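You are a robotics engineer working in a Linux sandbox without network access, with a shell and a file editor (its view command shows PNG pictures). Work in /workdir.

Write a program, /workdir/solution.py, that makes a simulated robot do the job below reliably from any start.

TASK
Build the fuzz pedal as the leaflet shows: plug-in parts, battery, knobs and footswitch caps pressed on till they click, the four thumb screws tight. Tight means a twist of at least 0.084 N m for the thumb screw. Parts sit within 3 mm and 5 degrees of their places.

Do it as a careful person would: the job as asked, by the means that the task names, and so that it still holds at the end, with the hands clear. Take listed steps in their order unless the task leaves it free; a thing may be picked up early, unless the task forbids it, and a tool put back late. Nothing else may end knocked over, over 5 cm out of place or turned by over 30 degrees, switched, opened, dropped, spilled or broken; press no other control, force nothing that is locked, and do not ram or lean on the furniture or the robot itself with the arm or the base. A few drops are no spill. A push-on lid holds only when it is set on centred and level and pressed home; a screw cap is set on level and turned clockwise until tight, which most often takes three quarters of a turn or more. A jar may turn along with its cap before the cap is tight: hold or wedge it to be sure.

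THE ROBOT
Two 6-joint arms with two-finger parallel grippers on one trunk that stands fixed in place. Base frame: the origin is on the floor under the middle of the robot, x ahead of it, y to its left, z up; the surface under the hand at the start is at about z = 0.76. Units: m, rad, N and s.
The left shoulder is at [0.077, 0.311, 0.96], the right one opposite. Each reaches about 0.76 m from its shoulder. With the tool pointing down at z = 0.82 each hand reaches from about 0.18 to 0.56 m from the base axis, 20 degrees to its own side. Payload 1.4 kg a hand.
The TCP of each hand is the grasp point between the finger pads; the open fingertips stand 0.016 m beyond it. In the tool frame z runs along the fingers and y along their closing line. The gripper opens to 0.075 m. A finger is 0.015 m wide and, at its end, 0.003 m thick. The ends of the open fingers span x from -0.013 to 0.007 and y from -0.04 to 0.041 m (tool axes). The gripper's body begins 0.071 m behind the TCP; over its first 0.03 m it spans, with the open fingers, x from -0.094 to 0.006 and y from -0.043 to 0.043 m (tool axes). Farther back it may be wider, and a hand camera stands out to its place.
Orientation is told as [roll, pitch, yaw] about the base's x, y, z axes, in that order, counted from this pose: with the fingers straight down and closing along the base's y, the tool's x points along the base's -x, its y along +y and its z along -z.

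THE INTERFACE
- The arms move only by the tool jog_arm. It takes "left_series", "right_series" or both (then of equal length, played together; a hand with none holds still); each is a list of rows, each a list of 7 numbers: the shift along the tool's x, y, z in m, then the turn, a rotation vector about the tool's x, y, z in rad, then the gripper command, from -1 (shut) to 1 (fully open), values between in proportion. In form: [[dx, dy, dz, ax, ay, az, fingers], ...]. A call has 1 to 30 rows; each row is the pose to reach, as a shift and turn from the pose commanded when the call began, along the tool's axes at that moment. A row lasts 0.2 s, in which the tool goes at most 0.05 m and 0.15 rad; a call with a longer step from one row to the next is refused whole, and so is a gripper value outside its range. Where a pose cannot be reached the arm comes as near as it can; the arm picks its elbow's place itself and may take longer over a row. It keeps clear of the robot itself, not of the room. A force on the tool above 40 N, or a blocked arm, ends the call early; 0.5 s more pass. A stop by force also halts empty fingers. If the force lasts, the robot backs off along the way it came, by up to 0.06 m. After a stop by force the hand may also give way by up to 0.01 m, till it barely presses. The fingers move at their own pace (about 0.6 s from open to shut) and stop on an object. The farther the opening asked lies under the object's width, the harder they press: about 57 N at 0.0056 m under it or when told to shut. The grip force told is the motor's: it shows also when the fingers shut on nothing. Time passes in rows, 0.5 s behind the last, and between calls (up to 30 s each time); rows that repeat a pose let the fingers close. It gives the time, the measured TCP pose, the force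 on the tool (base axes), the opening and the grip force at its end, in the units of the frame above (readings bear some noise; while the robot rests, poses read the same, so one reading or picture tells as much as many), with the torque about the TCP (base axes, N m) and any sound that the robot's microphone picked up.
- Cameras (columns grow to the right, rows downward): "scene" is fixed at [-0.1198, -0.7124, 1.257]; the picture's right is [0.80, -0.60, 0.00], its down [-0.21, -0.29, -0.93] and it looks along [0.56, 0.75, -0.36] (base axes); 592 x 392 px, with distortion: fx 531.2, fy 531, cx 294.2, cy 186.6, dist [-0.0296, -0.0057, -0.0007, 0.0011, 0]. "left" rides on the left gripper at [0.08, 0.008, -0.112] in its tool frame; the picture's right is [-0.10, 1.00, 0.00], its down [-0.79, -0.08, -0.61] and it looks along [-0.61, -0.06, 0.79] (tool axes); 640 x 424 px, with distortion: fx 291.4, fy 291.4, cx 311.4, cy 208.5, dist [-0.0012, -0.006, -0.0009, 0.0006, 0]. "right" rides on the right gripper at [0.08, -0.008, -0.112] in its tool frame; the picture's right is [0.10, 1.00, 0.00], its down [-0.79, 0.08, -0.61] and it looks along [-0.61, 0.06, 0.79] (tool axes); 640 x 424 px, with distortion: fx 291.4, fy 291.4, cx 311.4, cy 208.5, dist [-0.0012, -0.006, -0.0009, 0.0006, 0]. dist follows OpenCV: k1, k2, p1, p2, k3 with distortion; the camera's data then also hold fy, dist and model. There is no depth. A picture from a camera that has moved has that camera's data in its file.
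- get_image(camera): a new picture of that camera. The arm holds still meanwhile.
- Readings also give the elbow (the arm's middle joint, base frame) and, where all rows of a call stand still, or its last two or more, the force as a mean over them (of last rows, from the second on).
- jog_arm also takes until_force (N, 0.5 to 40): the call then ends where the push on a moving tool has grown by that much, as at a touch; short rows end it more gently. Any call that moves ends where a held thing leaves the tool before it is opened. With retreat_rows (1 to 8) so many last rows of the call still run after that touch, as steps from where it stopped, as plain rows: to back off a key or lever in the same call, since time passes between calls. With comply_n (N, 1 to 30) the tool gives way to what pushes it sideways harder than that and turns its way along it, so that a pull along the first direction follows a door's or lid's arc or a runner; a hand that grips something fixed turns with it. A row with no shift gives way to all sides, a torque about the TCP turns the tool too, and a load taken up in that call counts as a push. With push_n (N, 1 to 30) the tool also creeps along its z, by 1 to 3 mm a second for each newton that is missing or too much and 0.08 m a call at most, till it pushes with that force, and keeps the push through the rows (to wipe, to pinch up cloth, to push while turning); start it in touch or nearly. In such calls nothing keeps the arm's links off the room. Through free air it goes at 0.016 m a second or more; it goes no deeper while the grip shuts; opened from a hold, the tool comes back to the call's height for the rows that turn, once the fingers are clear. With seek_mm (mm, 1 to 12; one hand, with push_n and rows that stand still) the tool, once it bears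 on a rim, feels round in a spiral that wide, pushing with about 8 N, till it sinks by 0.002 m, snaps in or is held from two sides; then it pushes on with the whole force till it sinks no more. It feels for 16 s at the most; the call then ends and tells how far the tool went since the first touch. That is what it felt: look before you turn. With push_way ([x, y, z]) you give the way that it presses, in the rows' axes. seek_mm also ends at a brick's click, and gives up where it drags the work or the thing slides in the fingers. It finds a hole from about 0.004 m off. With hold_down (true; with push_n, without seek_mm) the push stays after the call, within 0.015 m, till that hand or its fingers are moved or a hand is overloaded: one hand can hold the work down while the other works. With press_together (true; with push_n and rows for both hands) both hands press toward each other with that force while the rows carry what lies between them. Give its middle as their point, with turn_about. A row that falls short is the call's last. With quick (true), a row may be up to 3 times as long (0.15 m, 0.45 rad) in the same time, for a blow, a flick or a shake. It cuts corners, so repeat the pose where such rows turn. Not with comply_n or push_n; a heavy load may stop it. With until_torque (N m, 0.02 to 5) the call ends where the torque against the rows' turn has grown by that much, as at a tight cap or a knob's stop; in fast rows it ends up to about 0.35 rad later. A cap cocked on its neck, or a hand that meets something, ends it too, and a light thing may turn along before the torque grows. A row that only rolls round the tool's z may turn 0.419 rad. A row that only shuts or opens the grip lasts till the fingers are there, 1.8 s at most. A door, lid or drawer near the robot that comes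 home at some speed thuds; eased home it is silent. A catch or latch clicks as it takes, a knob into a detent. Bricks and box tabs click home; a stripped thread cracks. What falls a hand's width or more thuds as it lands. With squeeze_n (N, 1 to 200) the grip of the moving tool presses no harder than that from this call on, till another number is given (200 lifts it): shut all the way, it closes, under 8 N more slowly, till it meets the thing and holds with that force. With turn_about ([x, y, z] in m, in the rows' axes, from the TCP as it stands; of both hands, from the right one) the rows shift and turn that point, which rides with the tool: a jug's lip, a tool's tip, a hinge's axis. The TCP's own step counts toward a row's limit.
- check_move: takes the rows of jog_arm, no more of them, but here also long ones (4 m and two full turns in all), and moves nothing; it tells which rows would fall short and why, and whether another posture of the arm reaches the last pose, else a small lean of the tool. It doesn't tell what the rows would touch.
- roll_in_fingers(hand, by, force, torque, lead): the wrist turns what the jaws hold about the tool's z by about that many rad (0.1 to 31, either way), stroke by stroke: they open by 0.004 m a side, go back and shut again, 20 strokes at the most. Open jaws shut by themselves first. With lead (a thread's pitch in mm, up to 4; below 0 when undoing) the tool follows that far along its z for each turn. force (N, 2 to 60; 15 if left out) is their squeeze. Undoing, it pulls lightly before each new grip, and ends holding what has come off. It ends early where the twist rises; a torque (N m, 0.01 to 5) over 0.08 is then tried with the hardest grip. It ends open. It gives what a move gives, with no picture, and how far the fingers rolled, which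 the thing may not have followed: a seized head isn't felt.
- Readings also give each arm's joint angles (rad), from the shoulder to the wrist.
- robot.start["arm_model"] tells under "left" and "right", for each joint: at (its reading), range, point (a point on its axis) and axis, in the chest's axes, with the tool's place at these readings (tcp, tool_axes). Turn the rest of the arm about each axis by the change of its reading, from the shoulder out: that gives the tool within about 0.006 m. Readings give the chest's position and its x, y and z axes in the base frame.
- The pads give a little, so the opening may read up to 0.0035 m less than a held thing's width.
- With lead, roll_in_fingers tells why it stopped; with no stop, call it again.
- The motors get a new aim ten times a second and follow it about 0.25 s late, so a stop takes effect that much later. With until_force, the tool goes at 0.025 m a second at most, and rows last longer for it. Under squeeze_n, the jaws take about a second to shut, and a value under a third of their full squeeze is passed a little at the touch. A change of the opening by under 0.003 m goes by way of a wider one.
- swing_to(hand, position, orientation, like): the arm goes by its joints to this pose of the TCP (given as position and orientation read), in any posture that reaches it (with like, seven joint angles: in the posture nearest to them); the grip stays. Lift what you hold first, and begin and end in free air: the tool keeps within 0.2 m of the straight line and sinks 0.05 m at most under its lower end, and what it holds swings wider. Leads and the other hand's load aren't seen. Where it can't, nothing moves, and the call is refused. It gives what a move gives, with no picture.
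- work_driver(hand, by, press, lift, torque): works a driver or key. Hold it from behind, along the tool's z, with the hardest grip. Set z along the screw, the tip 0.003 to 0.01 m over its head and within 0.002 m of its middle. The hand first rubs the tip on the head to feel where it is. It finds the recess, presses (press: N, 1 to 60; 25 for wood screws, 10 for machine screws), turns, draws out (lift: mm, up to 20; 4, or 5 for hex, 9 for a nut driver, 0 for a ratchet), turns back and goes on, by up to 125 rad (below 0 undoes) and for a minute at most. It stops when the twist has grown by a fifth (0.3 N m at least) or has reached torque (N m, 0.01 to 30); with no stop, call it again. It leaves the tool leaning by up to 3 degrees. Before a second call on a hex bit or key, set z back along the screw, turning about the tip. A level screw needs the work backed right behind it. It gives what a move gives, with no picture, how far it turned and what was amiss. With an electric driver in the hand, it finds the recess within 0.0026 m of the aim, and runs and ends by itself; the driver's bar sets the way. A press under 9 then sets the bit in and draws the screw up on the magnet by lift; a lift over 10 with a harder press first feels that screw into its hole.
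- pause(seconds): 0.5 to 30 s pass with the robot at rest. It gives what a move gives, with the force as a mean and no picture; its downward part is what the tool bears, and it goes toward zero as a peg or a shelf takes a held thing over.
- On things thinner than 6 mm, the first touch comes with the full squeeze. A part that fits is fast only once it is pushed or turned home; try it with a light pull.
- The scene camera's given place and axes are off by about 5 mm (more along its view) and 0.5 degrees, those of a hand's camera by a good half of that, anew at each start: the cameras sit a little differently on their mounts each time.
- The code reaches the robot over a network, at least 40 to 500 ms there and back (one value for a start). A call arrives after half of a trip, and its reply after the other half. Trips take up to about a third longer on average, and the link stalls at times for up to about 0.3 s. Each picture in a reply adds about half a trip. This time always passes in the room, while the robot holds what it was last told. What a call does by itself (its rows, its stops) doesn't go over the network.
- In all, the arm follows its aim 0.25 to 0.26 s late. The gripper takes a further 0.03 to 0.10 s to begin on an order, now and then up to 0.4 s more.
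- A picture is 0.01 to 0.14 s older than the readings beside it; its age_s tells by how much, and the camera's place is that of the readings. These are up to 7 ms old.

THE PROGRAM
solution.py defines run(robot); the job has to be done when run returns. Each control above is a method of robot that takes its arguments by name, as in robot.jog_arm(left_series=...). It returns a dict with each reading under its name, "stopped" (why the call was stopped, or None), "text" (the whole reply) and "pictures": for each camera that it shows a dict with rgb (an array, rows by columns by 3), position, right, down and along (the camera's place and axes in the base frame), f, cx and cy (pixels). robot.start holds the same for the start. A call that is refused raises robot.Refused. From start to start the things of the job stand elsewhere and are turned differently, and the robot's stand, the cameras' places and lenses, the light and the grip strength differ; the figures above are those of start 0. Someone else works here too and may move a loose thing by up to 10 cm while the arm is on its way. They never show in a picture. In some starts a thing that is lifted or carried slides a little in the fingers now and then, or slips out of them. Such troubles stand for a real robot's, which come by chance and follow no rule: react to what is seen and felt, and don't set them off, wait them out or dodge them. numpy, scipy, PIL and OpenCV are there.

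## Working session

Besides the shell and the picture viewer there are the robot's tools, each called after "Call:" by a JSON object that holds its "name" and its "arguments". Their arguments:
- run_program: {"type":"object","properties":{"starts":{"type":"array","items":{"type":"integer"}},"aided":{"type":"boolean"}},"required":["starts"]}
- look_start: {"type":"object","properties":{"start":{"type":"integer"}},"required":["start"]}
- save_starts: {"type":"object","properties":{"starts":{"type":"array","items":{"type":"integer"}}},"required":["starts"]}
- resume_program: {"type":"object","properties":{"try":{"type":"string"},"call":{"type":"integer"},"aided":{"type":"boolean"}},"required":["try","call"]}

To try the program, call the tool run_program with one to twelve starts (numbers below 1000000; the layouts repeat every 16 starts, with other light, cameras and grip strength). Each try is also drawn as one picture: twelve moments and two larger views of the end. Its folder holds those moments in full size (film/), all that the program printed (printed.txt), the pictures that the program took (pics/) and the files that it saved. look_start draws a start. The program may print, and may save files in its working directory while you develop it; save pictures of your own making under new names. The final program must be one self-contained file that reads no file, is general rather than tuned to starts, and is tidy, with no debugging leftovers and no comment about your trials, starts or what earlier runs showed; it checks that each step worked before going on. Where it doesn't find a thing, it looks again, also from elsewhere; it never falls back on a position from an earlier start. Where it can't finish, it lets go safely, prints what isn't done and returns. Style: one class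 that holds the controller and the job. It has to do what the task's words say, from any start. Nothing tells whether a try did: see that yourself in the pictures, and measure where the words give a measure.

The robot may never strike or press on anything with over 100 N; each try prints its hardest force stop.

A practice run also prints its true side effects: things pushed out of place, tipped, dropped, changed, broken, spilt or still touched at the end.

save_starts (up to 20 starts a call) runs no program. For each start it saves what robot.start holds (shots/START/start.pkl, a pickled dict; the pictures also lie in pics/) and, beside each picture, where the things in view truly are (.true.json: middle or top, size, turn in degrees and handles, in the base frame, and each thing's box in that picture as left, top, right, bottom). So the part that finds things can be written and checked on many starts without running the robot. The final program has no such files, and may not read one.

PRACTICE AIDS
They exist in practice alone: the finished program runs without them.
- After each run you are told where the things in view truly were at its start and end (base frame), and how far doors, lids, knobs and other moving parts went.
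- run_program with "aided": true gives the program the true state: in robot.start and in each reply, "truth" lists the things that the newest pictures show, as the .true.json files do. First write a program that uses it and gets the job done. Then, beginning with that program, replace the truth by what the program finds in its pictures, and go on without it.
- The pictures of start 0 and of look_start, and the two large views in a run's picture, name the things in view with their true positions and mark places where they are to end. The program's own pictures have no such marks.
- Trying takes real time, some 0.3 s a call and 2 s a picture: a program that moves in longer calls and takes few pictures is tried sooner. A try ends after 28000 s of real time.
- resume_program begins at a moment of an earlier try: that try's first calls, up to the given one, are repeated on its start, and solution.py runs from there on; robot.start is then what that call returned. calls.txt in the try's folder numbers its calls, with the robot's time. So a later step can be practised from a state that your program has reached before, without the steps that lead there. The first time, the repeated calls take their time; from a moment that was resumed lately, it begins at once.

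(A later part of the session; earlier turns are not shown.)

```bash
cd /workdir; cat dev/steps.py; for k in 3 7 8; do python3 dev/steps.py runs/029_start93 $k full | cut -c1-200 | head -90; done
```

```text
import sys,re
d=sys.argv[1]; k=int(sys.argv[2]); full=len(sys.argv)>3
n=-1
for l in open(d+'/log.txt'):
    if '=====' in l: n+=1
    if n==k and (full or not re.search(r' push (7|10|13|1) | lined |down .*\] \[.*-\d\.\d\]$',l)): print(l.rstrip()[:175])
  80 ===== install left capacitor cpu 55
  87 cand capacitor 31 s0.67 c0.66 [631.5 259.6 784.0] t5 [31, 31, 30]
  87 plan capacitor direct contact [0.0 0.0 13.9] w 10.6 lean 28 28 room 9
  99   soft 10.2 6.4 [1.2 -0.9 0.6]
 100 gripped 9.3 pre: capacitor s0.60 n41 u1.1 calls 13
 102 lifted 9.3 capacitor unseen [7.2 0.0 21.0]
 104  aim True board s0.63 n462 u3.4  [-1.3 -2.6 16.7][-0.1 -0.1 -0.1]
 108  lined 4 [0.2 -0.3 9.4][-0.1 -0.1 -0.8]
 109  aim True board s0.64 n437 u2.7  [0.7 -0.0 9.7][-0.1 -0.2 -0.8]
 112  lined 3 [0.1 -0.1 7.0][-0.1 0.1 0.0]
 113   down [0.4 -0.3 5.4][-0.0 -0.0 0.0] [-1.0 0.1 4.0]
 114   push 7 [-0.5 -0.2 4.1][-0.0 0.2 -0.1] [-1.2 1.9 5.4]
 115   push 10 [-1.1 -0.1 1.8][0.1 0.3 0.0] [1.1 -0.5 6.2]
 116   !! None heard: snap
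 116   push 13 [-2.2 -0.1 -0.1][0.0 0.6 -0.1] [1.0 0.5 10.5]
 117   push 1 [-0.4 -0.0 1.1][0.1 0.2 0.1] [0.7 0.4 1.8]
 117 ENTERED capacitor
 251 ===== install left transistor cpu 81
 259 cand transistor 24 s0.58 c0.57 [557.8 126.3 783.8] t0 [24, 23, 23]
 259 plan transistor direct contact [0.0 0.0 11.5] w 9.7 lean 17 18 room 9
 267   soft 9.1 27.5 [-2.7 1.7 0.8]
 268 gripped 8.9 pre: transistor s0.59 n41 u1.3 calls 9
 270 lifted 8.9 transistor unseen [1.9 0.0 21.8]
 272  aim True board s0.52 n352 u2.1  [1.0 0.6 18.4][0.1 -0.2 0.2]
 275  lined 3 [-0.0 -0.4 10.0][-0.4 -0.3 -1.9]
 276  aim True board s0.49 n363 u1.1  [0.1 -0.5 10.0][-0.4 -0.3 -1.9]
 278  lined 2 [-0.3 -0.3 6.7][-0.1 0.2 0.1]
 279   down [0.6 -0.9 4.5][-0.2 0.0 0.1] [0.7 -0.6 3.8]
 280   push 7 [0.1 -0.5 2.7][-0.2 0.1 0.1] [-1.5 2.5 5.1]
 281   push 10 [-0.1 -0.3 1.1][-0.2 0.0 0.1] [0.8 0.4 7.7]
 282   !! None heard: snap
 282   push 13 [-0.3 -0.1 -0.1][-0.2 0.1 0.2] [1.0 -1.9 12.2]
 283   push 1 [0.1 -0.4 0.4][-0.2 0.0 0.1] [-1.9 1.6 1.2]
 283 ENTERED transistor
 286 ===== install left transistor cpu 89
 293 cand transistor 23 s0.50 c0.62 [619.4 90.2 783.6] t1 [23, 2, 2]
 293 plan transistor direct contact [0.0 0.0 12.4] w 9.7 lean 32 33 room 9
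Setback: the fingers do not get down to the transistor.
 301 RECOVER None 19.1
 311 sits True [-0.0 -0.2 -0.3][-0.1 -0.1 0.1] board s0.53 n368 u1.1 ; board s0.60 n280 u1.9
 317 cand transistor 24 s0.56 c0.61 [619.9 90.4 782.6] t1 [24, 24, 23]
 317 plan transistor direct contact [0.0 0.0 12.4] w 9.7 lean 32 33 room 9
 323   soft 10.0 7.0 [1.4 -0.4 1.3]
 324 gripped 9.0 pre: transistor s0.31 n49 u0.8 calls 7
 326 lifted 9.0 transistor unseen [3.4 0.0 21.0]
 328  aim True board s0.55 n300 u2.4  [-1.1 1.7 14.3][0.2 -0.0 0.1]
 331  lined 3 [-0.2 0.1 9.1][-0.3 -1.0 -2.5]
 332  aim True board s0.51 n296 u1.7  [0.3 -0.1 9.3][-0.4 -1.1 -2.5]
 334  lined 2 [-0.4 0.4 7.0][-0.2 -1.0 -2.9]
 335   down [0.0 -0.6 3.9][-0.1 0.2 0.0] [0.6 1.0 4.2]
 336   push 7 [-0.3 0.7 2.5][0.2 0.0 0.1] [-2.2 -0.8 5.0]
 337   push 10 [-0.7 1.5 1.3][0.4 0.0 0.1] [1.0 -1.6 5.9]
 338   push 13 [-0.9 2.1 0.3][0.5 -0.0 0.1] [-0.3 -0.4 10.2]
 339   push 16 [-2.3 2.5 -1.2][0.5 -0.0 0.0] [-1.1 0.3 13.6]
 340   push 1 [-1.1 0.2 0.7][-0.2 -0.3 -0.1] [-1.0 0.2 3.5]
 341   down [-0.6 -0.3 0.7][-0.3 -0.4 -0.1] [1.9 0.0 5.9]
 342   push 7 [-0.9 0.3 0.4][-0.2 -0.4 -0.0] [1.0 -0.5 6.9]
 343   push 10 [-1.0 0.7 0.0][-0.0 -0.4 -0.0] [1.8 -0.7 8.9]
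 344   push 13 [-1.7 1.3 -0.5][0.1 -0.3 -0.1] [1.9 -0.7 11.3]
 345   push 16 [-2.1 1.6 -0.8][0.2 -0.2 -0.1] [0.7 -0.5 14.7]
 346   push 20 [-2.7 2.4 -1.5][0.4 -0.1 -0.1] [-0.1 0.0 17.5]
 347   push 24 [-4.5 3.8 -3.2][0.6 0.2 -0.1] [0.2 -0.9 21.9]
 348   push 28 [-6.0 4.7 -5.1][0.8 0.5 -0.1] [1.5 -1.0 25.6]
 349   push 1 [-0.8 -0.1 0.3][-0.5 -0.8 -0.1] [-0.9 0.1 3.4]
 350   down [-0.2 -0.4 4.4][-0.6 -1.0 -0.1] [0.5 0.4 -2.3]
 351  aim True board s0.47 n233 u13.9  [-0.0 -0.3 4.3][-0.6 -1.1 -0.1]
 352   down [-0.3 -0.1 1.1][-0.1 -0.2 -0.1] [-2.3 0.2 1.1]
 353   down [-0.1 -0.5 0.9][-0.2 -0.3 -0.1] [0.9 0.2 5.4]
 354   push 7 [-0.3 0.3 0.6][-0.0 -0.3 -0.1] [-0.4 0.1 5.0]
 355   push 10 [-0.9 1.2 -0.1][0.2 -0.1 -0.1] [1.7 -1.7 8.3]
 356   push 13 [-1.0 1.2 -0.4][0.2 -0.1 -0.1] [0.6 -0.5 12.0]
 357   push 16 [-2.0 2.0 -1.1][0.4 0.1 -0.1] [0.5 -1.0 14.6]
 358   push 20 [-2.3 2.4 -1.8][0.5 0.2 -0.0] [0.4 -0.9 16.8]
 359   push 24 [-3.8 3.3 -2.8][0.6 0.4 -0.0] [-1.1 -0.5 21.3]
 360   push 28 [-5.4 4.6 -4.9][1.0 0.8 0.0] [0.7 0.1 24.6]
 361   push 1 [-0.5 0.4 0.1][-0.1 -0.3 -0.0] [0.5 0.0 2.7]
 361 ENTERED transistor
 370 sits True [0.8 0.6 1.1][2.4 -1.0 0.0] transistor s0.66 n30 u2.0 ; transistor s0.67 n39 u2.4
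 377   push 7 [359.1 48.8 805.0] [-3.6 1.9 5.8]
 378   !! None heard: snap
 378   push 10 [359.3 48.6 803.4] [0.5 -0.6 8.0]
 379   push 1 [359.2 48.4 803.7] [1.7 -1.3 0.9]
 380 PRESS_HOME True
```

```bash
cd /workdir; cat dev/mont.py; mkdir -p v; python3 - <<'E'
import cv2,numpy as np
fs=['p0523insp','p0533lift','p0535aim','p0547slid','p0547aim','p0567sits','p0595insp','p0924insp']
ims=[cv2.imread(f'runs/029_start93/{f}.jpg') for f in fs]
print([i.shape for i in ims])
def fit(i,w=480,h=420):
    s=min(w/i.shape[1],h/i.shape[0]); i=cv2.resize(i,None,fx=s,fy=s); o=np.zeros((h,w,3),np.uint8); o[:i.shape[0],:i.shape[1]]=i[:h,:w]; return o
ims=[fit(i) for i in ims]
for i,f in zip(ims,fs): cv2.putText(i,f,(5,410),0,0.6,(0,255,255),1)
cv2.imwrite('v/q1.png',np.vstack([np.hstack(ims[:4]),np.hstack(ims[4:])]))
E
```

```text
import sys,cv2,numpy as np,glob
# mont.py out dir cols scale ids...   (pictures turned upright)
out,d,cols,sc=sys.argv[1],sys.argv[2],int(sys.argv[3]),float(sys.argv[4])
ims=[]
for a in sys.argv[5:]:
    crop=None
    if ':' in a: a,c=a.split(':'); crop=[int(x) for x in c.split(',')]
    f=sorted(glob.glob(f'{d}/pics/{int(a):03d}_*.png'))[0]; im=cv2.imread(f)
    if 'scene' not in f: im=im[::-1,::-1]
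    if crop: im=im[crop[1]:crop[3],crop[0]:crop[2]]
    im=cv2.resize(im,None,fx=sc,fy=sc,interpolation=cv2.INTER_CUBIC)
    cv2.putText(im,a,(3,14),0,0.5,(0,255,255),1); ims.append(im)
H=max(i.shape[0] for i in ims);W=max(i.shape[1] for i in ims)
ims=[np.pad(i,((0,H-i.shape[0]),(0,W-i.shape[1]),(0,0))) for i in ims]
while len(ims)%cols: ims.append(ims[0]*0)
cv2.imwrite(out,np.vstack([np.hstack(ims[i:i+cols]) for i in range(0,len(ims),cols)]))
[(336, 327, 3), (336, 294, 3), (444, 646, 3), (345, 297, 3), (456, 664, 3), (224, 226, 3), (306, 300, 3), (303, 303, 3)]
```

View /workdir/v/q1.png

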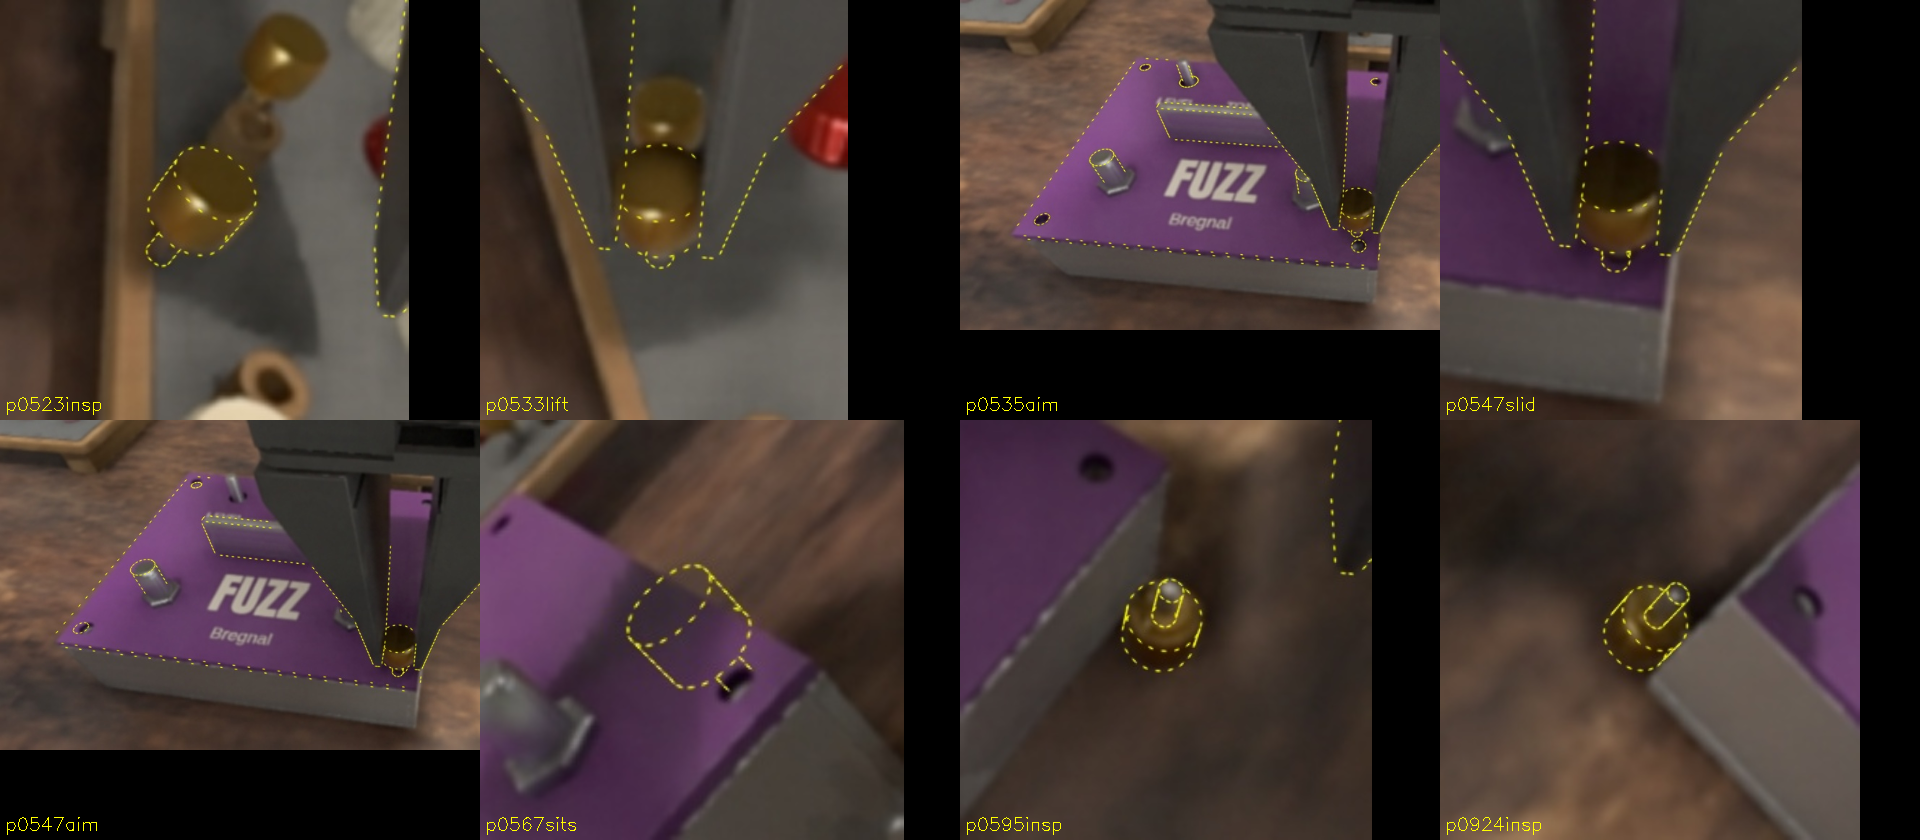

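```bash
cd /workdir; python3 dev/steps.py runs/029_start93 12 full | tail -22; for d in runs/029_start* runs/026_start*; do echo $d $(grep -h touched $d/log.txt | sed 's/.* \(-\?[0-9.]*\)\]/\1/' | tr '\n' ' ') '| slid' $(grep -c SLID $d/log.txt); done; grep -h -A3 touched runs/029_start*/log.txt | grep aim | awk '{print $5,$6,$7}' | tr '\n' ';'
```

```text
 468 ===== install right panel cpu 138
 470 plan panel direct contact [-0.1 0.0 13.0] w 60.0 lean 22 22 room 9
 479   soft 59.8 7.3 [0.0 -1.2 -0.2]
 480 gripped 59.5 pre: panel s0.70 n334 u4.8 calls 10
 482 lifted 59.5 panel s0.68 n282 u1.2 [4.2 -0.0 20.4]
 484  aim True enclosure s0.74 n102 u2.3 panel s0.70 n282 u1.2 [-4.2 -2.7 23.9][-0.6 1.4 -0.6]
 490  lined 6 [-0.5 -0.4 20.8][0.3 -0.3 0.2]
 491  aim True enclosure s0.72 n99 u1.5 panel s0.71 n282 u0.4 [-0.3 -0.2 21.0][0.4 -0.3 0.2]
 494  lined 3 [-0.3 0.0 19.2][0.6 -0.4 -0.1]
 496  aim True enclosure s0.73 n74 u2.3 panel s0.70 n274 u0.3 [-1.8 -2.0 10.7][-0.2 0.2 -0.2]
 502  lined 6 [-0.0 -0.0 9.2][0.6 -0.7 -0.0]
 503   down [-1.7 -1.2 3.9][0.1 0.1 -0.0] [-2.6 -1.5 2.3]
 503 ENTERED panel
 504   down [-1.6 -1.3 3.4][0.0 0.1 -0.0] [-1.2 -1.0 4.0]
 516 sits True [-1.5 0.2 1.9][-0.0 2.2 0.4] panel s0.67 n281 u0.4 ; panel s0.70 n332 u0.8
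runs/029_start80 -2.3 -3.1 -2.6 0.6 | slid 0
runs/029_start82 -0.9 -1.2 -3.8 -2.5 | slid 0
runs/029_start83 1.3 -0.8 0.1 1.5 | slid 0
runs/029_start85 -2.8 -1.2 -1.7 -0.8 | slid 0
runs/029_start86 -1.2 -2.2 -0.6 -2.4 | slid 0
runs/029_start88 -1.7 -1.6 -0.5 -3.0 | slid 0
runs/029_start89 -1.5 -2.0 -1.3 -1.6 | slid 0
runs/029_start90 -1.1 1.0 -1.4 -1.7 | slid 0
runs/029_start91 -1.5 -2.4 -1.5 0.4 | slid 0
runs/029_start93 -6.4 | slid 1
runs/029_start94 -1.6 0.3 -2.6 -1.5 | slid 0
runs/029_start95 -1.3 -2.9 -1.2 -1.6 | slid 0
runs/026_start48 -2.6 -5.2 -1.8 -1.3 | slid 0
runs/026_start49 1.3 -0.1 0.4 -1.2 | slid 0
runs/026_start50 | slid 0
runs/026_start51 | slid 0
runs/026_start52 1.1 -1.4 -1.8 -2.7 | slid 0
runs/026_start55 -2.1 -4.2 -1.9 -0.5 | slid 0
runs/026_start56 -1.2 -1.0 -1.1 -2.3 | slid 0
runs/026_start57 -1.4 -1.3 -1.2 -2.1 | slid 0
runs/026_start58 -0.7 -2.1 -0.8 -0.3 | slid 0
runs/026_start60 | slid 0
runs/026_start61 -1.4 -2.9 -2.5 -1.9 | slid 0
runs/026_start62 -2.5 -0.2 -1.6 -0.3 -1.3 | slid 1
s0.70 n157 u3.7;s0.67 n296 u3.8;s0.63 n188 u4.0;s0.68 n282 u7.6;s0.70 n327 u5.5;s0.64 n339 u2.7;s0.69 n201 u4.1;s0.67 n154 u2.5;s0.71 n128 u3.5;s0.64 n263 u6.1;s0.60 n143 u1.2;s0.67 n112 u2.9;s0.71 n300 u2.8;s0.64 n363 u4.3;s0.70 n128 u1.1;s0.84 n101 u3.1;s0.69 n335 u1.9;s0.72 n302 u4.0;s0.74 n285 u4.4;s0.65 n272 u2.1;s0.67 n184 u1.7;s0.60 n284 u5.0;s0.64 n271 u3.5;s0.68 n151 u2.4;s0.66 n169 u1.9;s0.66 n281 u3.6;s0.58 n376 u4.8;s0.58 n330 u2.7;s0.71 n184 u1.6;s0.63 n284 u4.0;s0.67 n301 u2.9;s0.64 n154 u2.7;s0.63 n356 u1.7;s0.67 n300 u4.6;s0.64 n325 u2.9;s0.65 n235 u4.3;s0.53 n182 u3.8;s0.66 n344 u2.7;s0.71 n287 u6.5;s0.71 n260 u3.2;s0.61 n322 u3.4;s0.73 n128 u2.8;s0.66 n348 u3.1;s0.62 n109 u1.7;s0.61 n120 u4.0;
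```

```bash
cd /workdir; python3 - <<'E'
import cv2,numpy as np
a=cv2.imread('runs/029_start93/p0535aim.jpg'); b=cv2.imread('runs/029_start93/p0547aim.jpg')
a=cv2.resize(a,None,fx=1.45,fy=1.45,interpolation=cv2.INTER_CUBIC); b=cv2.resize(b,None,fx=1.45,fy=1.45,interpolation=cv2.INTER_CUBIC)
H=max(a.shape[0],b.shape[0]); a=np.pad(a,((0,H-a.shape[0]),(0,0),(0,0))); b=np.pad(b,((0,H-b.shape[0]),(0,0),(0,0)))
cv2.imwrite('v/q2.png',np.hstack([a,b]))
E
sed -n '533,556p' runs/029_start93/calls.txt | tr '\n' ';'
```

```text
533 1131.6 s get_image;534 1137.7 s jog_arm;535 1137.8 s get_image;536 1139.7 s jog_arm;537 1142.1 s jog_arm;538 1143.3 s jog_arm;539 1144.4 s jog_arm;540 1146.0 s jog_arm;541 1147.6 s jog_arm;542 1148.8 s jog_arm;543 1150.1 s jog_arm;544 1151.3 s jog_arm;545 1152.5 s jog_arm;546 1153.7 s jog_arm;547 1153.8 s get_image;548 1155.3 s jog_arm;549 1156.5 s jog_arm;550 1157.7 s jog_arm;551 1159.0 s jog_arm;552 1163.6 s jog_arm;553 1165.0 s jog_arm;554 1166.2 s jog_arm;555 1167.5 s jog_arm;556 1169.5 s jog_arm;
```

View /workdir/v/q2.png

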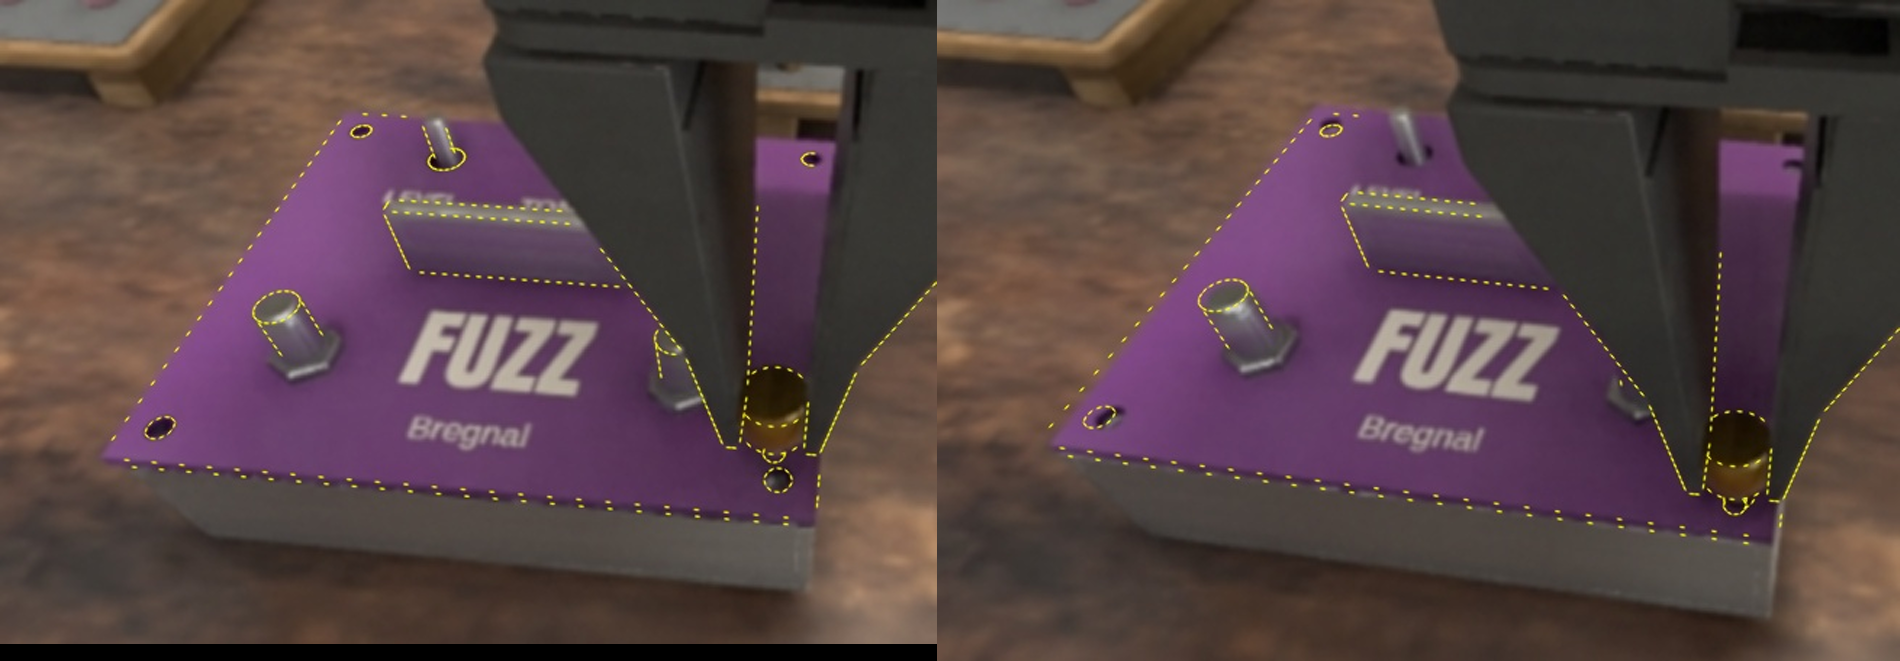

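```bash
cd /workdir; for d in runs/029_start* runs/026_start* runs/025_start*; do echo "$d: $(python3 dev/steps.py $d 12 full | grep -E 'down|push 3|sits|Setback|!!' | sed -E 's/ +/ /g; s/ panel s.*//; s/^ ?[0-9]+ //' | awk '{ if ($1=="down"||$1=="push") {sub(/\]\[.*\] \[/,"] F["); } print }' | tr '\n' '|' | cut -c1-520)"; done | grep -v ': $'
```

```text
runs/029_start80: down [-0.6 -0.5 11.4] F[0.3 1.4 -0.2]|down [-0.5 0.2 1.9] F[-0.8 0.1 -0.5]|down [-0.6 -0.0 0.8] F[-2.1 -0.5 1.8]|sits True [0.8 -0.4 0.4][-0.0 1.0 -0.1]|
runs/029_start82: down [-0.7 -0.1 2.3] F[-0.2 1.3 -0.1]|down [-0.3 -0.1 -0.3] F[-0.2 -0.5 2.8]|sits True [0.9 0.6 -0.3][0.2 0.6 0.1]|
runs/029_start83: down [0.5 -0.2 3.6] F[-2.0 -1.4 -0.1]|down [0.3 -0.3 -0.3] F[0.2 0.9 2.7]|sits True [0.6 0.2 -0.9][0.3 -1.1 0.2]|
runs/029_start85: down [-0.9 -0.9 12.1] F[-2.2 -2.1 -0.5]|down [-1.1 -0.9 3.9] F[-2.7 -1.5 1.8]|down [-1.5 -1.2 3.1] F[0.0 0.7 5.2]|sits True [-0.6 0.4 1.9][-0.2 2.2 -0.1]|
runs/029_start86: down [-1.2 -0.3 13.1] F[-1.0 0.7 -0.3]|down [0.2 0.1 3.1] F[-0.9 -0.7 1.0]|down [-0.3 -0.3 0.3] F[-0.9 -0.4 2.7]|sits True [0.6 -0.7 0.5][0.1 0.8 0.2]|
runs/029_start88: down [-0.7 -1.1 12.1] F[0.3 0.5 -0.1]|down [-0.6 0.6 2.9] F[0.5 0.4 -0.4]|down [-0.4 0.2 0.6] F[-0.1 0.3 4.4]|sits True [0.2 -0.2 0.2][-0.0 0.8 0.2]|
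runs/029_start89: down [-1.0 -0.7 11.9] F[-1.9 -1.7 -0.1]|down [-0.1 0.2 2.0] F[-1.7 -1.0 0.1]|down [-0.0 0.2 0.6] F[-0.9 0.4 3.3]|sits True [-0.2 -0.4 -0.1][0.1 -1.1 0.3]|
runs/029_start90: !! stopped in row 14 (right hand): the held thing left the tool; the commanded pose is now the measured one stopped in row 14 (right hand): the held thing left the tool|Setback: the right arm was stopped on its way.|down [-1.3 -1.4 11.3] F[0.3 0.3 0.5]|down [-0.3 -0.1 2.8] F[0.3 0.9 0.5]|down [-0.2 0.0 0.1] F[-0.4 0.6 1.9]|sits True [-0.1 -0.3 -0.2][-0.2 -0.5 -0.0]|
runs/029_start91: down [-1.6 -0.3 11.7] F[-0.4 0.0 -0.2]|down [-0.1 0.4 3.1] F[-0.6 -0.1 -0.4]|down [-0.1 0.0 0.9] F[-0.1 0.6 3.3]|sits True [1.2 -0.2 0.3][-0.1 0.9 0.3]|
runs/029_start93: down [-1.7 -1.2 3.9] F[-2.6 -1.5 2.3]|down [-1.6 -1.3 3.4] F[-1.2 -1.0 4.0]|sits True [-1.5 0.2 1.9][-0.0 2.2 0.4]|
runs/029_start94: down [-0.4 0.4 12.4] F[0.4 0.2 0.1]|down [-0.2 -0.1 3.1] F[-0.7 0.3 0.3]|down [0.3 0.2 -0.1] F[-1.1 0.0 2.0]|sits True [1.3 -0.7 0.0][-0.0 0.8 0.3]|
runs/029_start95: down [-0.3 -0.3 2.5] F[0.1 -0.1 0.5]|down [-0.3 -0.2 0.3] F[-0.3 0.2 1.5]|sits True [-0.2 -0.5 0.2][0.2 -0.2 0.0]|
runs/026_start48: down [-1.1 -2.0 11.7] F[-0.3 0.7 -0.4]|down [-0.1 -0.4 1.9] F[-0.9 -1.6 -0.6]|down [0.4 0.0 0.1] F[-1.3 -2.0 2.3]|sits True [0.2 0.0 -1.0][0.0 1.2 0.1]|
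runs/026_start49: down [-1.5 -1.6 11.8] F[0.1 0.1 -0.2]|down [0.0 0.1 1.2] F[0.3 -1.8 -0.4]|down [0.3 -0.1 0.8] F[-0.7 0.5 3.4]|sits True [1.2 -0.1 -0.0][-0.2 0.9 0.1]|
runs/026_start52: down [-2.2 -0.9 11.0] F[-1.0 0.0 -0.4]|down [-1.1 -0.8 4.6] F[-0.3 0.3 3.2]|push 3 [-1.6 -1.3 4.4] F[0.9 1.4 2.0]|down [-0.1 0.4 1.3] F[-0.9 0.1 1.9]|down [0.0 0.7 0.9] F[-0.2 -0.3 4.6]|sits True [0.3 0.5 0.9][0.3 -0.9 0.0]|
runs/026_start55: down [-0.1 -0.3 2.6] F[-1.0 -0.1 0.6]|down [0.8 0.1 0.2] F[-1.6 -0.8 2.1]|sits True [0.9 -0.0 0.2][0.4 -1.1 -0.2]|
runs/026_start56: down [-0.6 0.7 12.1] F[-0.8 -0.5 0.3]|down [-0.6 -1.6 1.2] F[-3.0 -1.7 -1.8]|down [-0.3 -1.1 0.3] F[0.0 -0.3 2.4]|sits True [0.5 -0.4 -1.3][0.1 1.1 0.3]|
runs/026_start57: down [1.1 1.2 12.9] F[-0.4 0.0 -0.6]|down [0.6 0.3 3.5] F[0.2 -0.7 -0.1]|down [0.4 0.5 0.5] F[0.4 -0.1 1.7]|sits True [0.8 0.1 -0.0][-0.0 1.1 0.5]|
runs/026_start58: down [-0.6 -0.1 1.8] F[-1.5 0.2 -0.5]|down [-0.0 -0.5 1.1] F[-2.1 -0.7 2.7]|sits True [1.3 -0.3 0.2][-0.2 0.6 0.2]|
runs/026_start61: down [-0.3 -0.3 2.9] F[0.2 -0.4 -1.1]|down [-0.0 -0.2 -0.2] F[0.9 0.6 2.2]|sits True [0.1 -0.0 -0.4][0.5 -1.0 0.1]|
runs/026_start62: down [-0.9 -1.1 12.3] F[0.6 1.0 0.0]|down [0.4 -0.3 2.8] F[-0.7 0.3 1.0]|down [0.3 -0.2 0.5] F[0.1 1.1 3.2]|sits True [0.8 -0.4 -0.2][-0.2 0.6 0.2]|
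runs/025_start32: down [-0.3 -0.3 2.4] F[0.2 0.7 -0.2]|down [-0.2 0.4 1.0] F[-0.3 0.3 3.9]|sits False [-0.1 -0.4 1.8][1.0 -0.9 0.3]|Setback: the panel does not lie in its place.|down [1.1 0.1 12.1] F[-0.6 -1.0 -0.1]|down [0.6 0.6 4.1] F[0.8 -0.9 -0.5]|push 3 [-0.1 0.1 2.3] F[0.5 1.1 -0.5]|down [0.0 0.1 1.7] F[0.1 -0.1 1.6]|sits False [-0.1 -0.6 1.7][1.1 -0.8 0.4]|Setback: the panel does not lie in its place.|down [-0.7 -0.5 11.4] F[0.4 0.0 -0.9]|down [-0.6 0.1 1.9] F[-2.7 -1.7 0.9]|down [-0.2 0.3 1.6] F[-1.4 -0.3 2.3]|sits False [-0
runs/025_start35: down [0.4 0.9 13.7] F[0.7 0.6 0.7]|down [0.2 0.1 3.4] F[-0.9 -0.5 1.2]|down [-0.1 -0.3 1.5] F[-1.0 -0.3 3.4]|sits True [0.9 -0.5 1.5][-0.0 0.8 0.0]|
runs/025_start37: down [-0.1 -0.2 1.7] F[0.6 0.2 -1.1]|down [-0.1 -0.1 1.2] F[0.8 0.1 3.9]|sits False [1.2 -0.8 1.8][0.7 -0.8 0.1]|Setback: the panel does not lie in its place.|down [-0.7 -0.6 12.8] F[-0.5 -0.1 -0.4]|down [-0.4 -0.4 1.9] F[-1.6 -0.8 0.4]|down [-0.1 -0.1 1.3] F[-0.4 -0.2 1.3]|sits True [0.7 0.7 0.6][0.1 0.9 -0.0]|
runs/025_start38: down [-0.7 -0.5 11.8] F[-0.6 0.4 -0.2]|down [-0.3 0.1 1.2] F[-0.4 -1.0 0.5]|down [0.3 0.5 0.6] F[-1.4 0.0 3.2]|sits True [1.7 0.4 0.3][-0.2 0.9 -0.1]|
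runs/025_start41: down [-0.6 -0.4 11.8] F[0.4 0.3 -0.2]|down [-0.3 0.1 2.6] F[0.4 0.4 -0.6]|down [-0.2 0.2 0.8] F[-1.4 -0.2 2.3]|sits True [0.2 -0.2 1.2][0.5 -0.9 0.2]|
runs/025_start42: down [-1.8 -1.5 11.2] F[-0.6 0.9 0.0]|down [-0.4 -0.1 2.0] F[0.3 0.0 -0.7]|down [-0.2 0.1 1.4] F[0.1 1.0 3.7]|sits True [1.3 -0.4 0.7][-0.2 1.0 0.2]|
runs/025_start43: down [-0.9 -0.9 11.5] F[-0.3 0.7 1.1]|down [0.1 0.3 1.8] F[-0.9 0.0 1.0]|down [0.1 0.3 1.5] F[-1.5 -0.2 3.6]|sits True [1.0 0.2 1.2][-0.2 0.9 0.2]|
runs/025_start44: down [-1.0 -0.9 12.9] F[0.4 -0.1 0.0]|down [1.2 0.1 5.5] F[-1.4 -1.2 1.0]|push 3 [0.9 -0.0 5.3] F[0.5 1.7 0.6]|down [0.3 -0.4 5.7] F[-0.8 -0.5 2.5]|push 3 [0.1 -0.9 5.7] F[0.1 1.0 0.8]|down [-0.7 -1.3 9.5] F[-0.9 0.0 -3.7]|down [0.8 0.5 5.8] F[-0.4 0.7 2.6]|push 3 [-0.5 0.0 5.3] F[-0.1 1.3 0.8]|down [-1.9 -0.7 7.6] F[0.2 -0.2 -3.2]|down [1.5 0.4 5.1] F[-0.3 0.1 2.4]|push 3 [1.3 0.2 4.9] F[0.4 0.3 1.4]|down [-0.8 -1.5 7.5] F[0.2 -0.3 -3.4]|down [1.2 0.1 6.0] F[-0.9 1.7 3.6]|push 3 [0.9 -0.2 5.9] F[-0.5 0.6 1.4]|down
runs/025_start45: down [-1.8 -1.3 5.3] F[-1.2 -0.5 3.4]|push 3 [-2.4 -1.4 5.2] F[-0.7 -1.4 0.0]|down [-2.0 -1.0 9.4] F[0.7 -0.2 -2.6]|down [0.3 0.4 2.4] F[0.1 0.8 -0.2]|down [0.4 0.8 1.1] F[-0.4 0.5 3.2]|sits True [1.5 0.5 0.5][-0.1 1.2 -0.0]|
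runs/025_start47: !! stopped in row 10 (right hand): the held thing left the tool; the commanded pose is now the measured one stopped in row 10 (right hand): the held thing left the tool|Setback: the right arm was stopped on its way.|down [-0.3 0.1 12.7] F[-0.6 -0.4 0.1]|down [-0.1 0.1 2.7] F[-2.1 0.9 0.1]|down [0.2 0.4 1.3] F[1.4 0.2 2.9]|sits True [0.0 -0.6 1.4][0.5 -1.0 0.2]|
```

```bash
cd /workdir; python3 - <<'E'
import glob,re
for d in sorted(glob.glob('runs/029_start*')+glob.glob('runs/026_start*')):
    L=open(d+'/log.txt').read().split('\n'); out=[]
    for i,l in enumerate(L):
        if 'ENTERED screw' in l:
            z=lambda s:re.search(r'\[\S+ \S+ (\S+?)\]',s).group(1)
            f=lambda s:re.search(r' (\S+)\]$',s).group(1)
            j=max(k for k in range(i) if 'touched' in L[k]); n=sum(' aim' in x for x in L[j:i])
            s=[x for x in L[i:i+5] if 'sits' in x][0]; dn=[x for x in L[i:i+4] if 'down' in x][0]
            out.append(f"t{z(L[j])} n{n} {z(dn)}/F{f(dn)} s{z(s)}{'' if 'True' in s else ' FALSE'}")
    print(d[5:],' | '.join(out))
E
python3 dev/steps.py runs/029_start94 9 | grep -v push | cut -c1-170; python3 dev/steps.py runs/029_start90 12 | grep -B3 -A3 Setback
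```

```text
026_start48 t-2.6 n1 1.0/F5.7 s0.2 | t-5.2 n1 0.6/F2.0 s0.0 | t-1.8 n1 0.8/F3.8 s0.4 | t-1.3 n1 1.6/F4.8 s0.8
026_start49 t1.3 n1 0.9/F5.3 s0.4 | t-0.1 n1 0.1/F2.9 s0.7 | t0.4 n1 1.3/F2.9 s0.6 | t-1.2 n1 1.0/F4.0 s-0.3
026_start50 
026_start51 
026_start52 t1.1 n1 1.1/F3.3 s0.7 | t-1.4 n1 0.7/F2.1 s0.3 | t-1.8 n1 0.7/F4.2 s0.8 | t-2.7 n2 1.4/F3.7 s0.3
026_start55 t-2.1 n1 0.7/F4.0 s0.8 | t-4.2 n1 1.0/F4.2 s-0.7 | t-1.9 n1 0.7/F2.3 s-0.1 | t-0.5 n1 1.4/F3.6 s0.7
026_start56 t-1.2 n1 1.0/F4.5 s0.9 | t-1.0 n1 0.9/F0.2 s0.9 | t-1.1 n1 0.7/F4.2 s0.3 | t-2.3 n1 1.1/F3.7 s-0.4
026_start57 t-1.4 n1 0.9/F4.8 s0.2 | t-1.3 n1 0.6/F3.1 s1.9 | t-1.2 n2 0.9/F2.6 s0.8 | t-2.1 n1 1.2/F4.9 s0.1
026_start58 t-0.7 n1 1.0/F5.7 s0.3 | t-2.1 n1 1.2/F3.6 s0.4 | t-0.8 n1 0.5/F0.3 s-0.1 | t-0.3 n3 1.2/F4.7 s-0.9
026_start60 
026_start61 t-1.4 n1 1.1/F1.7 s0.1 | t-2.9 n1 1.0/F3.4 s-0.2 | t-2.5 n3 0.4/F4.3 s-0.3 | t-1.9 n1 1.1/F3.6 s0.0
026_start62 t-2.5 n1 1.0/F4.5 s0.2 | t-0.2 n2 -0.2/F4.1 s0.8 | t-0.3 n2 1.2/F4.2 s0.3 | t-1.3 n1 1.1/F2.1 s-0.4
029_start80 t-2.3 n1 0.6/F5.1 s0.1 | t-3.1 n1 0.1/F2.8 s0.1 | t-2.6 n2 0.8/F4.6 s-0.2 | t0.6 n1 -0.3/F3.2 s-1.6
029_start82 t-0.9 n3 -0.3/F2.7 s-0.5 | t-1.2 n1 0.9/F5.4 s0.6 | t-3.8 n11 0.3/F1.9 s-0.1 | t-2.5 n1 1.7/F4.5 s-0.5
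029_start83 t1.3 n1 0.3/F1.7 s0.4 | t-0.8 n2 0.2/F4.1 s0.7 | t0.1 n1 1.0/F4.4 s1.8 | t1.5 n5 0.7/F5.6 s0.1
029_start85 t-2.8 n1 -1.8/F-0.4 s-0.5 | t-1.2 n1 1.0/F2.8 s0.7 | t-1.7 n1 0.6/F5.7 s0.6 | t-0.8 n1 1.3/F4.6 s-0.3
029_start86 t-1.2 n1 1.2/F5.0 s0.6 | t-2.2 n1 1.3/F2.0 s1.0 | t-0.6 n1 1.3/F4.3 s0.2 | t-2.4 n1 0.9/F3.7 s-0.3
029_start88 t-1.7 n1 1.0/F4.9 s0.7 | t-1.6 n1 0.7/F1.7 s1.3 | t-0.5 n1 0.9/F2.5 s0.7 | t-3.0 n1 0.9/F1.6 s-0.2
029_start89 t-1.5 n1 0.9/F6.3 s0.4 | t-2.0 n1 0.8/F2.4 s0.7 | t-1.3 n1 0.5/F5.0 s0.1 | t-1.6 n1 1.3/F4.0 s0.2
029_start90 t-1.1 n1 0.9/F3.8 s0.6 | t1.0 n1 1.3/F1.6 s1.0 | t-1.4 n3 0.9/F3.1 s0.5 | t-1.7 n1 1.4/F3.5 s0.7
029_start91 t-1.5 n1 1.1/F6.4 s0.4 | t-2.4 n1 0.8/F3.6 s0.6 | t-1.5 n3 0.8/F3.6 s0.4 | t0.4 n1 0.7/F3.3 s0.5
029_start93 t-6.4 n1 1.5/F4.5 s1.7 FALSE
029_start94 t-1.6 n1 0.9/F5.1 s0.5 | t0.3 n1 -0.2/F2.8 s0.4 | t-2.6 n1 0.4/F2.4 s-0.2 | t-1.5 n1 1.1/F4.6 s0.4
029_start95 t-1.3 n1 0.6/F4.4 s0.3 | t-2.9 n2 0.3/F2.5 s-0.3 | t-1.2 n1 0.7/F3.1 s-0.0 | t-1.6 n1 1.4/F3.7 s-0.2
 392 ===== install left battery cpu 144
 400 cand battery 39 s0.54 c0.43 [563.9 214.8 785.1] t2 [27, 4, 2]
 400 plan battery direct contact [-0.7 0.0 14.5] w 48.6 lean 14 14 room 9
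 409   soft 48.5 6.6 [1.4 -0.6 2.6]
 410 gripped 47.8 pre: battery s0.73 n92 u4.7 calls 10
 412 lifted 47.8 battery unseen [3.1 -0.0 23.6]
 414  aim True enclosure s0.78 n201 u3.2  [-11.9 12.4 31.8][2.0 1.9 -0.3]
 422  aim True enclosure s0.67 n166 u15.0  [0.1 -0.1 4.3][2.7 0.9 0.8]
 433   down [-0.0 0.3 1.8][0.2 0.2 0.1] [-3.2 2.6 4.3]
 434   down [0.0 0.6 1.4][0.3 0.2 0.1] [-1.5 1.7 6.2]
 441   !! None left hand out of reach, approached as far as the arm can: row 2 (row 2: the arm would meet the robot's body; short by 0.008 m and 0.017 rad)
 445  aim True enclosure s0.84 n166 u7.2  [2.0 -0.1 1.7][0.6 -0.2 0.4]
 447   down [0.9 -0.1 -0.2][0.2 -0.3 0.1] [-1.7 0.7 4.7]
 455 ENTERED battery
 468 sits False [-1.1 -0.8 2.0][1.2 10.6 -0.9] battery s0.55 n103 u2.1 ; battery s0.76 n64 u3.4
 477 sits False [-1.3 -0.9 2.4][0.8 10.0 1.1] battery s0.67 n63 u1.9 ; battery s0.49 n102 u1.9
 487 sits False [-1.1 -0.4 2.7][0.8 11.4 -0.8] battery s0.70 n48 u2.5 ; battery s0.58 n104 u3.8
 496 sits False [-1.3 -0.9 2.1][0.8 10.6 -0.3] battery s0.68 n62 u1.6 ; battery s0.52 n99 u3.7
Setback: the battery does not click.
 496 RECOVER None 74.9
 504 sits True [-0.5 -0.0 0.3][0.8 -0.3 0.1] board s0.58 n299 u1.9 ; board s0.61 n339 u3.1
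 514 sits False [-1.2 -0.8 2.3][1.1 11.1 -0.9] battery s0.60 n107 u2.7 ; battery s0.70 n71 u4.0
 520 cand battery 20 s0.65 c0.20 [326.8 19.5 769.8] t6 [20, -2, -3]
 520 NOT THERE
 526 cand battery 25 s0.49 c0.42 [327.5 18.4 768.7] t2 [24, 24, 23]
 526 props battery 25 v0.40 [328.0 4.5] t2
 533 cand battery 30 s0.62 c0.27 [326.5 19.2 769.9] t7 [28, 4, 3]
 533 plan battery direct contact [-0.0 0.0 14.3] w 48.6 lean 7 1 room 9
 539   soft 48.5 5.0 [-1.6 2.0 1.6]
 540 gripped 47.8 pre: battery s0.49 n77 u3.0 calls 7
 542 lifted 47.8 battery unseen [-1.9 -0.0 22.7]
 544  aim True enclosure s0.85 n172 u5.5  [0.1 0.7 16.1][0.1 0.4 -0.2]
 552  aim True enclosure s0.88 n165 u4.9  [0.9 0.3 9.5][-0.1 0.2 -0.1]
 559   down [1.4 0.1 4.9][-0.1 -0.2 0.3] [0.4 1.3 3.4]
 562   !! None heard: snap
 563 ENTERED battery
 491 gripped 59.2 pre: panel s0.68 n327 u4.3 calls 10
 493 lifted 59.2 panel s0.68 n284 u2.3 [9.8 0.1 19.3]
 494   !! stopped in row 14 (right hand): the held thing left the tool; the commanded pose is now the measured one stopped in row 14 (right hand): the held thing left the tool
Setback: the right arm was stopped on its way.
 494 RECOVER panel 0.0
 506 outline panel True [ 574.29 -157.24  798.57] yaw -3.5 tilt 3.2
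 511 tour panel s0.78 n239 u3.0 ; panel s0.75 n335 u3.2 [218.8 -73.5 3.9][-0.4 3.5 -4.2]
```

```bash
cd /workdir; python3 dev/steps.py runs/029_start94 9 full | head -24| cut -c1-170; sed -n '401,424p' runs/029_start94/calls.txt | tr '\n' ';'; echo; python3 - <<'E'
import glob,re,numpy as np
# first aim after each lift
big=[]
for d in sorted(glob.glob('runs/029_start*')+glob.glob('runs/026_start*')):
    L=open(d+'/log.txt').read().split('\n')
    for i,l in enumerate(L):
        if 'lifted' in l:
            for m in L[i+1:i+4]:
                if ' aim' in m:
                    v=[float(x) for x in re.search(r'\[(\S+ \S+ \S+?)\]',m).group(1).split()]
                    if np.hypot(*v[:2])>5: print(d[5:],l[:40],m[-50:])
                    break
E
cat > dev/u7.py <<'E'
import sys,glob,re
sys.path.insert(0,'/workdir/dev')
from runner import *
for s in sys.argv[1:]:
    for f in sorted(glob.glob(f'/workdir/runs/029_start{s}/ck*.pkl'),key=lambda f:int(re.search(r'ck(\d+)',f).group(1)))[:11]:
        b=pickle.load(open(f,'rb')); print(f[-10:],(b.left.lead*1000).round(0).tolist())
E
cd dev; python3 u7.py 94
```

```text
 392 ===== install left battery cpu 144
 400 cand battery 39 s0.54 c0.43 [563.9 214.8 785.1] t2 [27, 4, 2]
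 400 plan battery direct contact [-0.7 0.0 14.5] w 48.6 lean 14 14 room 9
 409   soft 48.5 6.6 [1.4 -0.6 2.6]
 410 gripped 47.8 pre: battery s0.73 n92 u4.7 calls 10
 412 lifted 47.8 battery unseen [3.1 -0.0 23.6]
 414  aim True enclosure s0.78 n201 u3.2  [-11.9 12.4 31.8][2.0 1.9 -0.3]
 421  lined 7 [0.3 0.3 8.3][2.0 1.7 0.4]
 422  aim True enclosure s0.67 n166 u15.0  [0.1 -0.1 4.3][2.7 0.9 0.8]
 432  lined 10 [0.4 -0.3 6.9][-0.4 -0.4 0.0]
 433   down [-0.0 0.3 1.8][0.2 0.2 0.1] [-3.2 2.6 4.3]
 434   down [0.0 0.6 1.4][0.3 0.2 0.1] [-1.5 1.7 6.2]
 435   push 7 [-0.2 1.3 1.2][0.5 0.3 0.2] [-1.0 1.7 6.7]
 436   push 10 [0.1 1.5 0.4][0.6 0.2 0.5] [0.0 2.1 10.0]
 437   push 13 [0.3 1.9 -0.7][0.7 0.1 0.7] [-0.2 -0.4 12.1]
 438   push 16 [0.1 2.1 -1.4][0.7 0.1 0.7] [0.8 -1.8 15.3]
 439   push 20 [0.2 2.8 -1.6][0.9 0.1 0.7] [-1.4 1.0 19.1]
 440   push 24 [-0.1 5.6 -3.8][1.6 0.0 0.8] [-0.3 0.1 24.6]
 441   !! None left hand out of reach, approached as far as the arm can: row 2 (row 2: the arm would meet the robot's body; short by 0.008 m and 0.017 rad)
 441   push 28 [-1.1 6.9 -5.1][1.9 0.3 0.8] [-0.9 -0.4 25.8]
 443   push 1 [1.2 2.0 -2.8][0.9 0.1 0.9] [-1.3 1.2 2.0]
 444   down [1.4 1.4 0.1][1.0 0.3 0.9] [0.6 -0.4 -4.8]
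 445  aim True enclosure s0.84 n166 u7.2  [2.0 -0.1 1.7][0.6 -0.2 0.4]
 446   down [1.1 -0.8 0.3][0.1 -0.3 0.1] [2.3 -3.1 -2.2]
401 896.8 s jog_arm;402 902.3 s jog_arm;403 902.5 s get_image;404 904.0 s jog_arm;405 906.1 s jog_arm;406 907.4 s jog_arm;407 908.7 s jog_arm;408 910.0 s jog_arm;409 911.8 s jog_arm;410 913.2 s jog_arm;411 915.7 s jog_arm;412 915.9 s get_image;413 921.4 s jog_arm;414 921.6 s get_image;415 924.4 s jog_arm;416 925.6 s jog_arm;417 926.9 s jog_arm;418 928.2 s jog_arm;419 929.5 s jog_arm;420 930.7 s jog_arm;421 932.0 s jog_arm;422 932.2 s get_image;423 934.2 s jog_arm;424 935.5 s jog_arm;
026_start48  476 lifted 59.0 panel s0.71 n290 u0.6 [ nel s0.72 n290 u0.4 [-5.4 -2.2 25.4][-0.5 0.8 0.2]
026_start48 1120 lifted 19.6 cap unseen [0.6 0.0 22. dal s0.70 n173 u5.2  [-5.1 1.0 18.6][-0.2 0.6 0.1]
026_start49  624 lifted 59.5 panel s0.66 n277 u1.7 [ el s0.72 n277 u1.1 [-5.1 -4.1 23.4][-0.8 1.2 -0.2]
026_start52  516 lifted 59.5 panel s0.68 n270 u2.0 [ el s0.69 n293 u8.2 [-4.1 -3.2 22.0][-0.8 -0.9 0.1]
026_start58  538 lifted 59.3 panel s0.69 n273 u1.0 [ nel s0.74 n273 u0.9 [-4.3 -3.4 23.3][-0.9 1.0 0.0]
026_start61  449 lifted 59.4 panel s0.71 n293 u0.7 [ el s0.74 n294 u0.4 [-3.8 -3.4 25.9][-0.3 0.8 -0.4]
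026_start62   66 lifted 11.0 board s0.60 n463 u0.7 [ oard s0.63 n461 u0.3 [-5.2 4.2 13.4][0.9 1.4 -0.2]
029_start82  263 lifted 18.8 relay unseen [7.8 -0.0  ard s0.58 n376 u5.6  [-5.1 0.0 15.1][0.1 1.1 -0.1]
029_start82  474 lifted 59.3 panel s0.71 n289 u0.4 [ nel s0.76 n290 u0.4 [-5.4 -3.3 23.8][-0.9 1.3 0.3]
029_start83  474 lifted 58.9 panel s0.69 n296 u2.3 [ el s0.74 n296 u1.4 [-3.7 -3.7 24.7][-0.5 0.6 -0.1]
029_start86  400 lifted 59.4 panel s0.71 n288 u1.3 [ el s0.75 n287 u0.9 [-5.0 -2.2 24.0][-0.5 0.8 -0.1]
029_start94  412 lifted 47.8 battery unseen [3.1 -0. e s0.78 n201 u3.2  [-11.9 12.4 31.8][2.0 1.9 -0.3]
029_start94  626 lifted 59.5 panel s0.71 n269 u1.5 [ el s0.77 n270 u1.0 [-5.1 -3.0 23.5][-1.0 1.1 -0.3]
4/ck16.pkl [[-7.0, -14.0, -6.0, -6.0, -5.0, -8.0], [9.0, 15.0, 4.0, 7.0, 5.0, 8.0]]
4/ck46.pkl [[-6.0, -12.0, -12.0, -6.0, -4.0, -8.0], [8.0, 15.0, 4.0, 8.0, 6.0, 8.0]]
4/ck79.pkl [[-6.0, -14.0, -13.0, -7.0, -4.0, -8.0], [7.0, 12.0, 4.0, 7.0, 6.0, 7.0]]
/ck145.pkl [[-6.0, -15.0, -16.0, -8.0, -6.0, -8.0], [9.0, 15.0, 7.0, 13.0, 7.0, 7.0]]
/ck178.pkl [[-5.0, -15.0, -17.0, -5.0, -5.0, -7.0], [8.0, 13.0, 5.0, 13.0, 9.0, 13.0]]
/ck244.pkl [[-5.0, -14.0, -15.0, -3.0, -10.0, -8.0], [8.0, 13.0, 3.0, 13.0, 8.0, 8.0]]
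/ck314.pkl [[-6.0, -14.0, -19.0, -5.0, -6.0, -13.0], [7.0, 11.0, 2.0, 16.0, 8.0, 2.0]]
/ck357.pkl [[-6.0, -15.0, -19.0, -1.0, -5.0, -8.0], [7.0, 12.0, 2.0, 13.0, 6.0, 8.0]]
/ck392.pkl [[-6.0, -11.0, -20.0, 1.0, -2.0, -11.0], [6.0, 11.0, -1.0, 14.0, 7.0, 6.0]]
/ck566.pkl [[-7.0, -19.0, -8.0, -9.0, -3.0, -13.0], [6.0, 12.0, 9.0, 6.0, 20.0, 9.0]]
/ck583.pkl [[-7.0, -16.0, -8.0, -9.0, -2.0, -13.0], [7.0, 12.0, 9.0, 5.0, 20.0, 10.0]]
```

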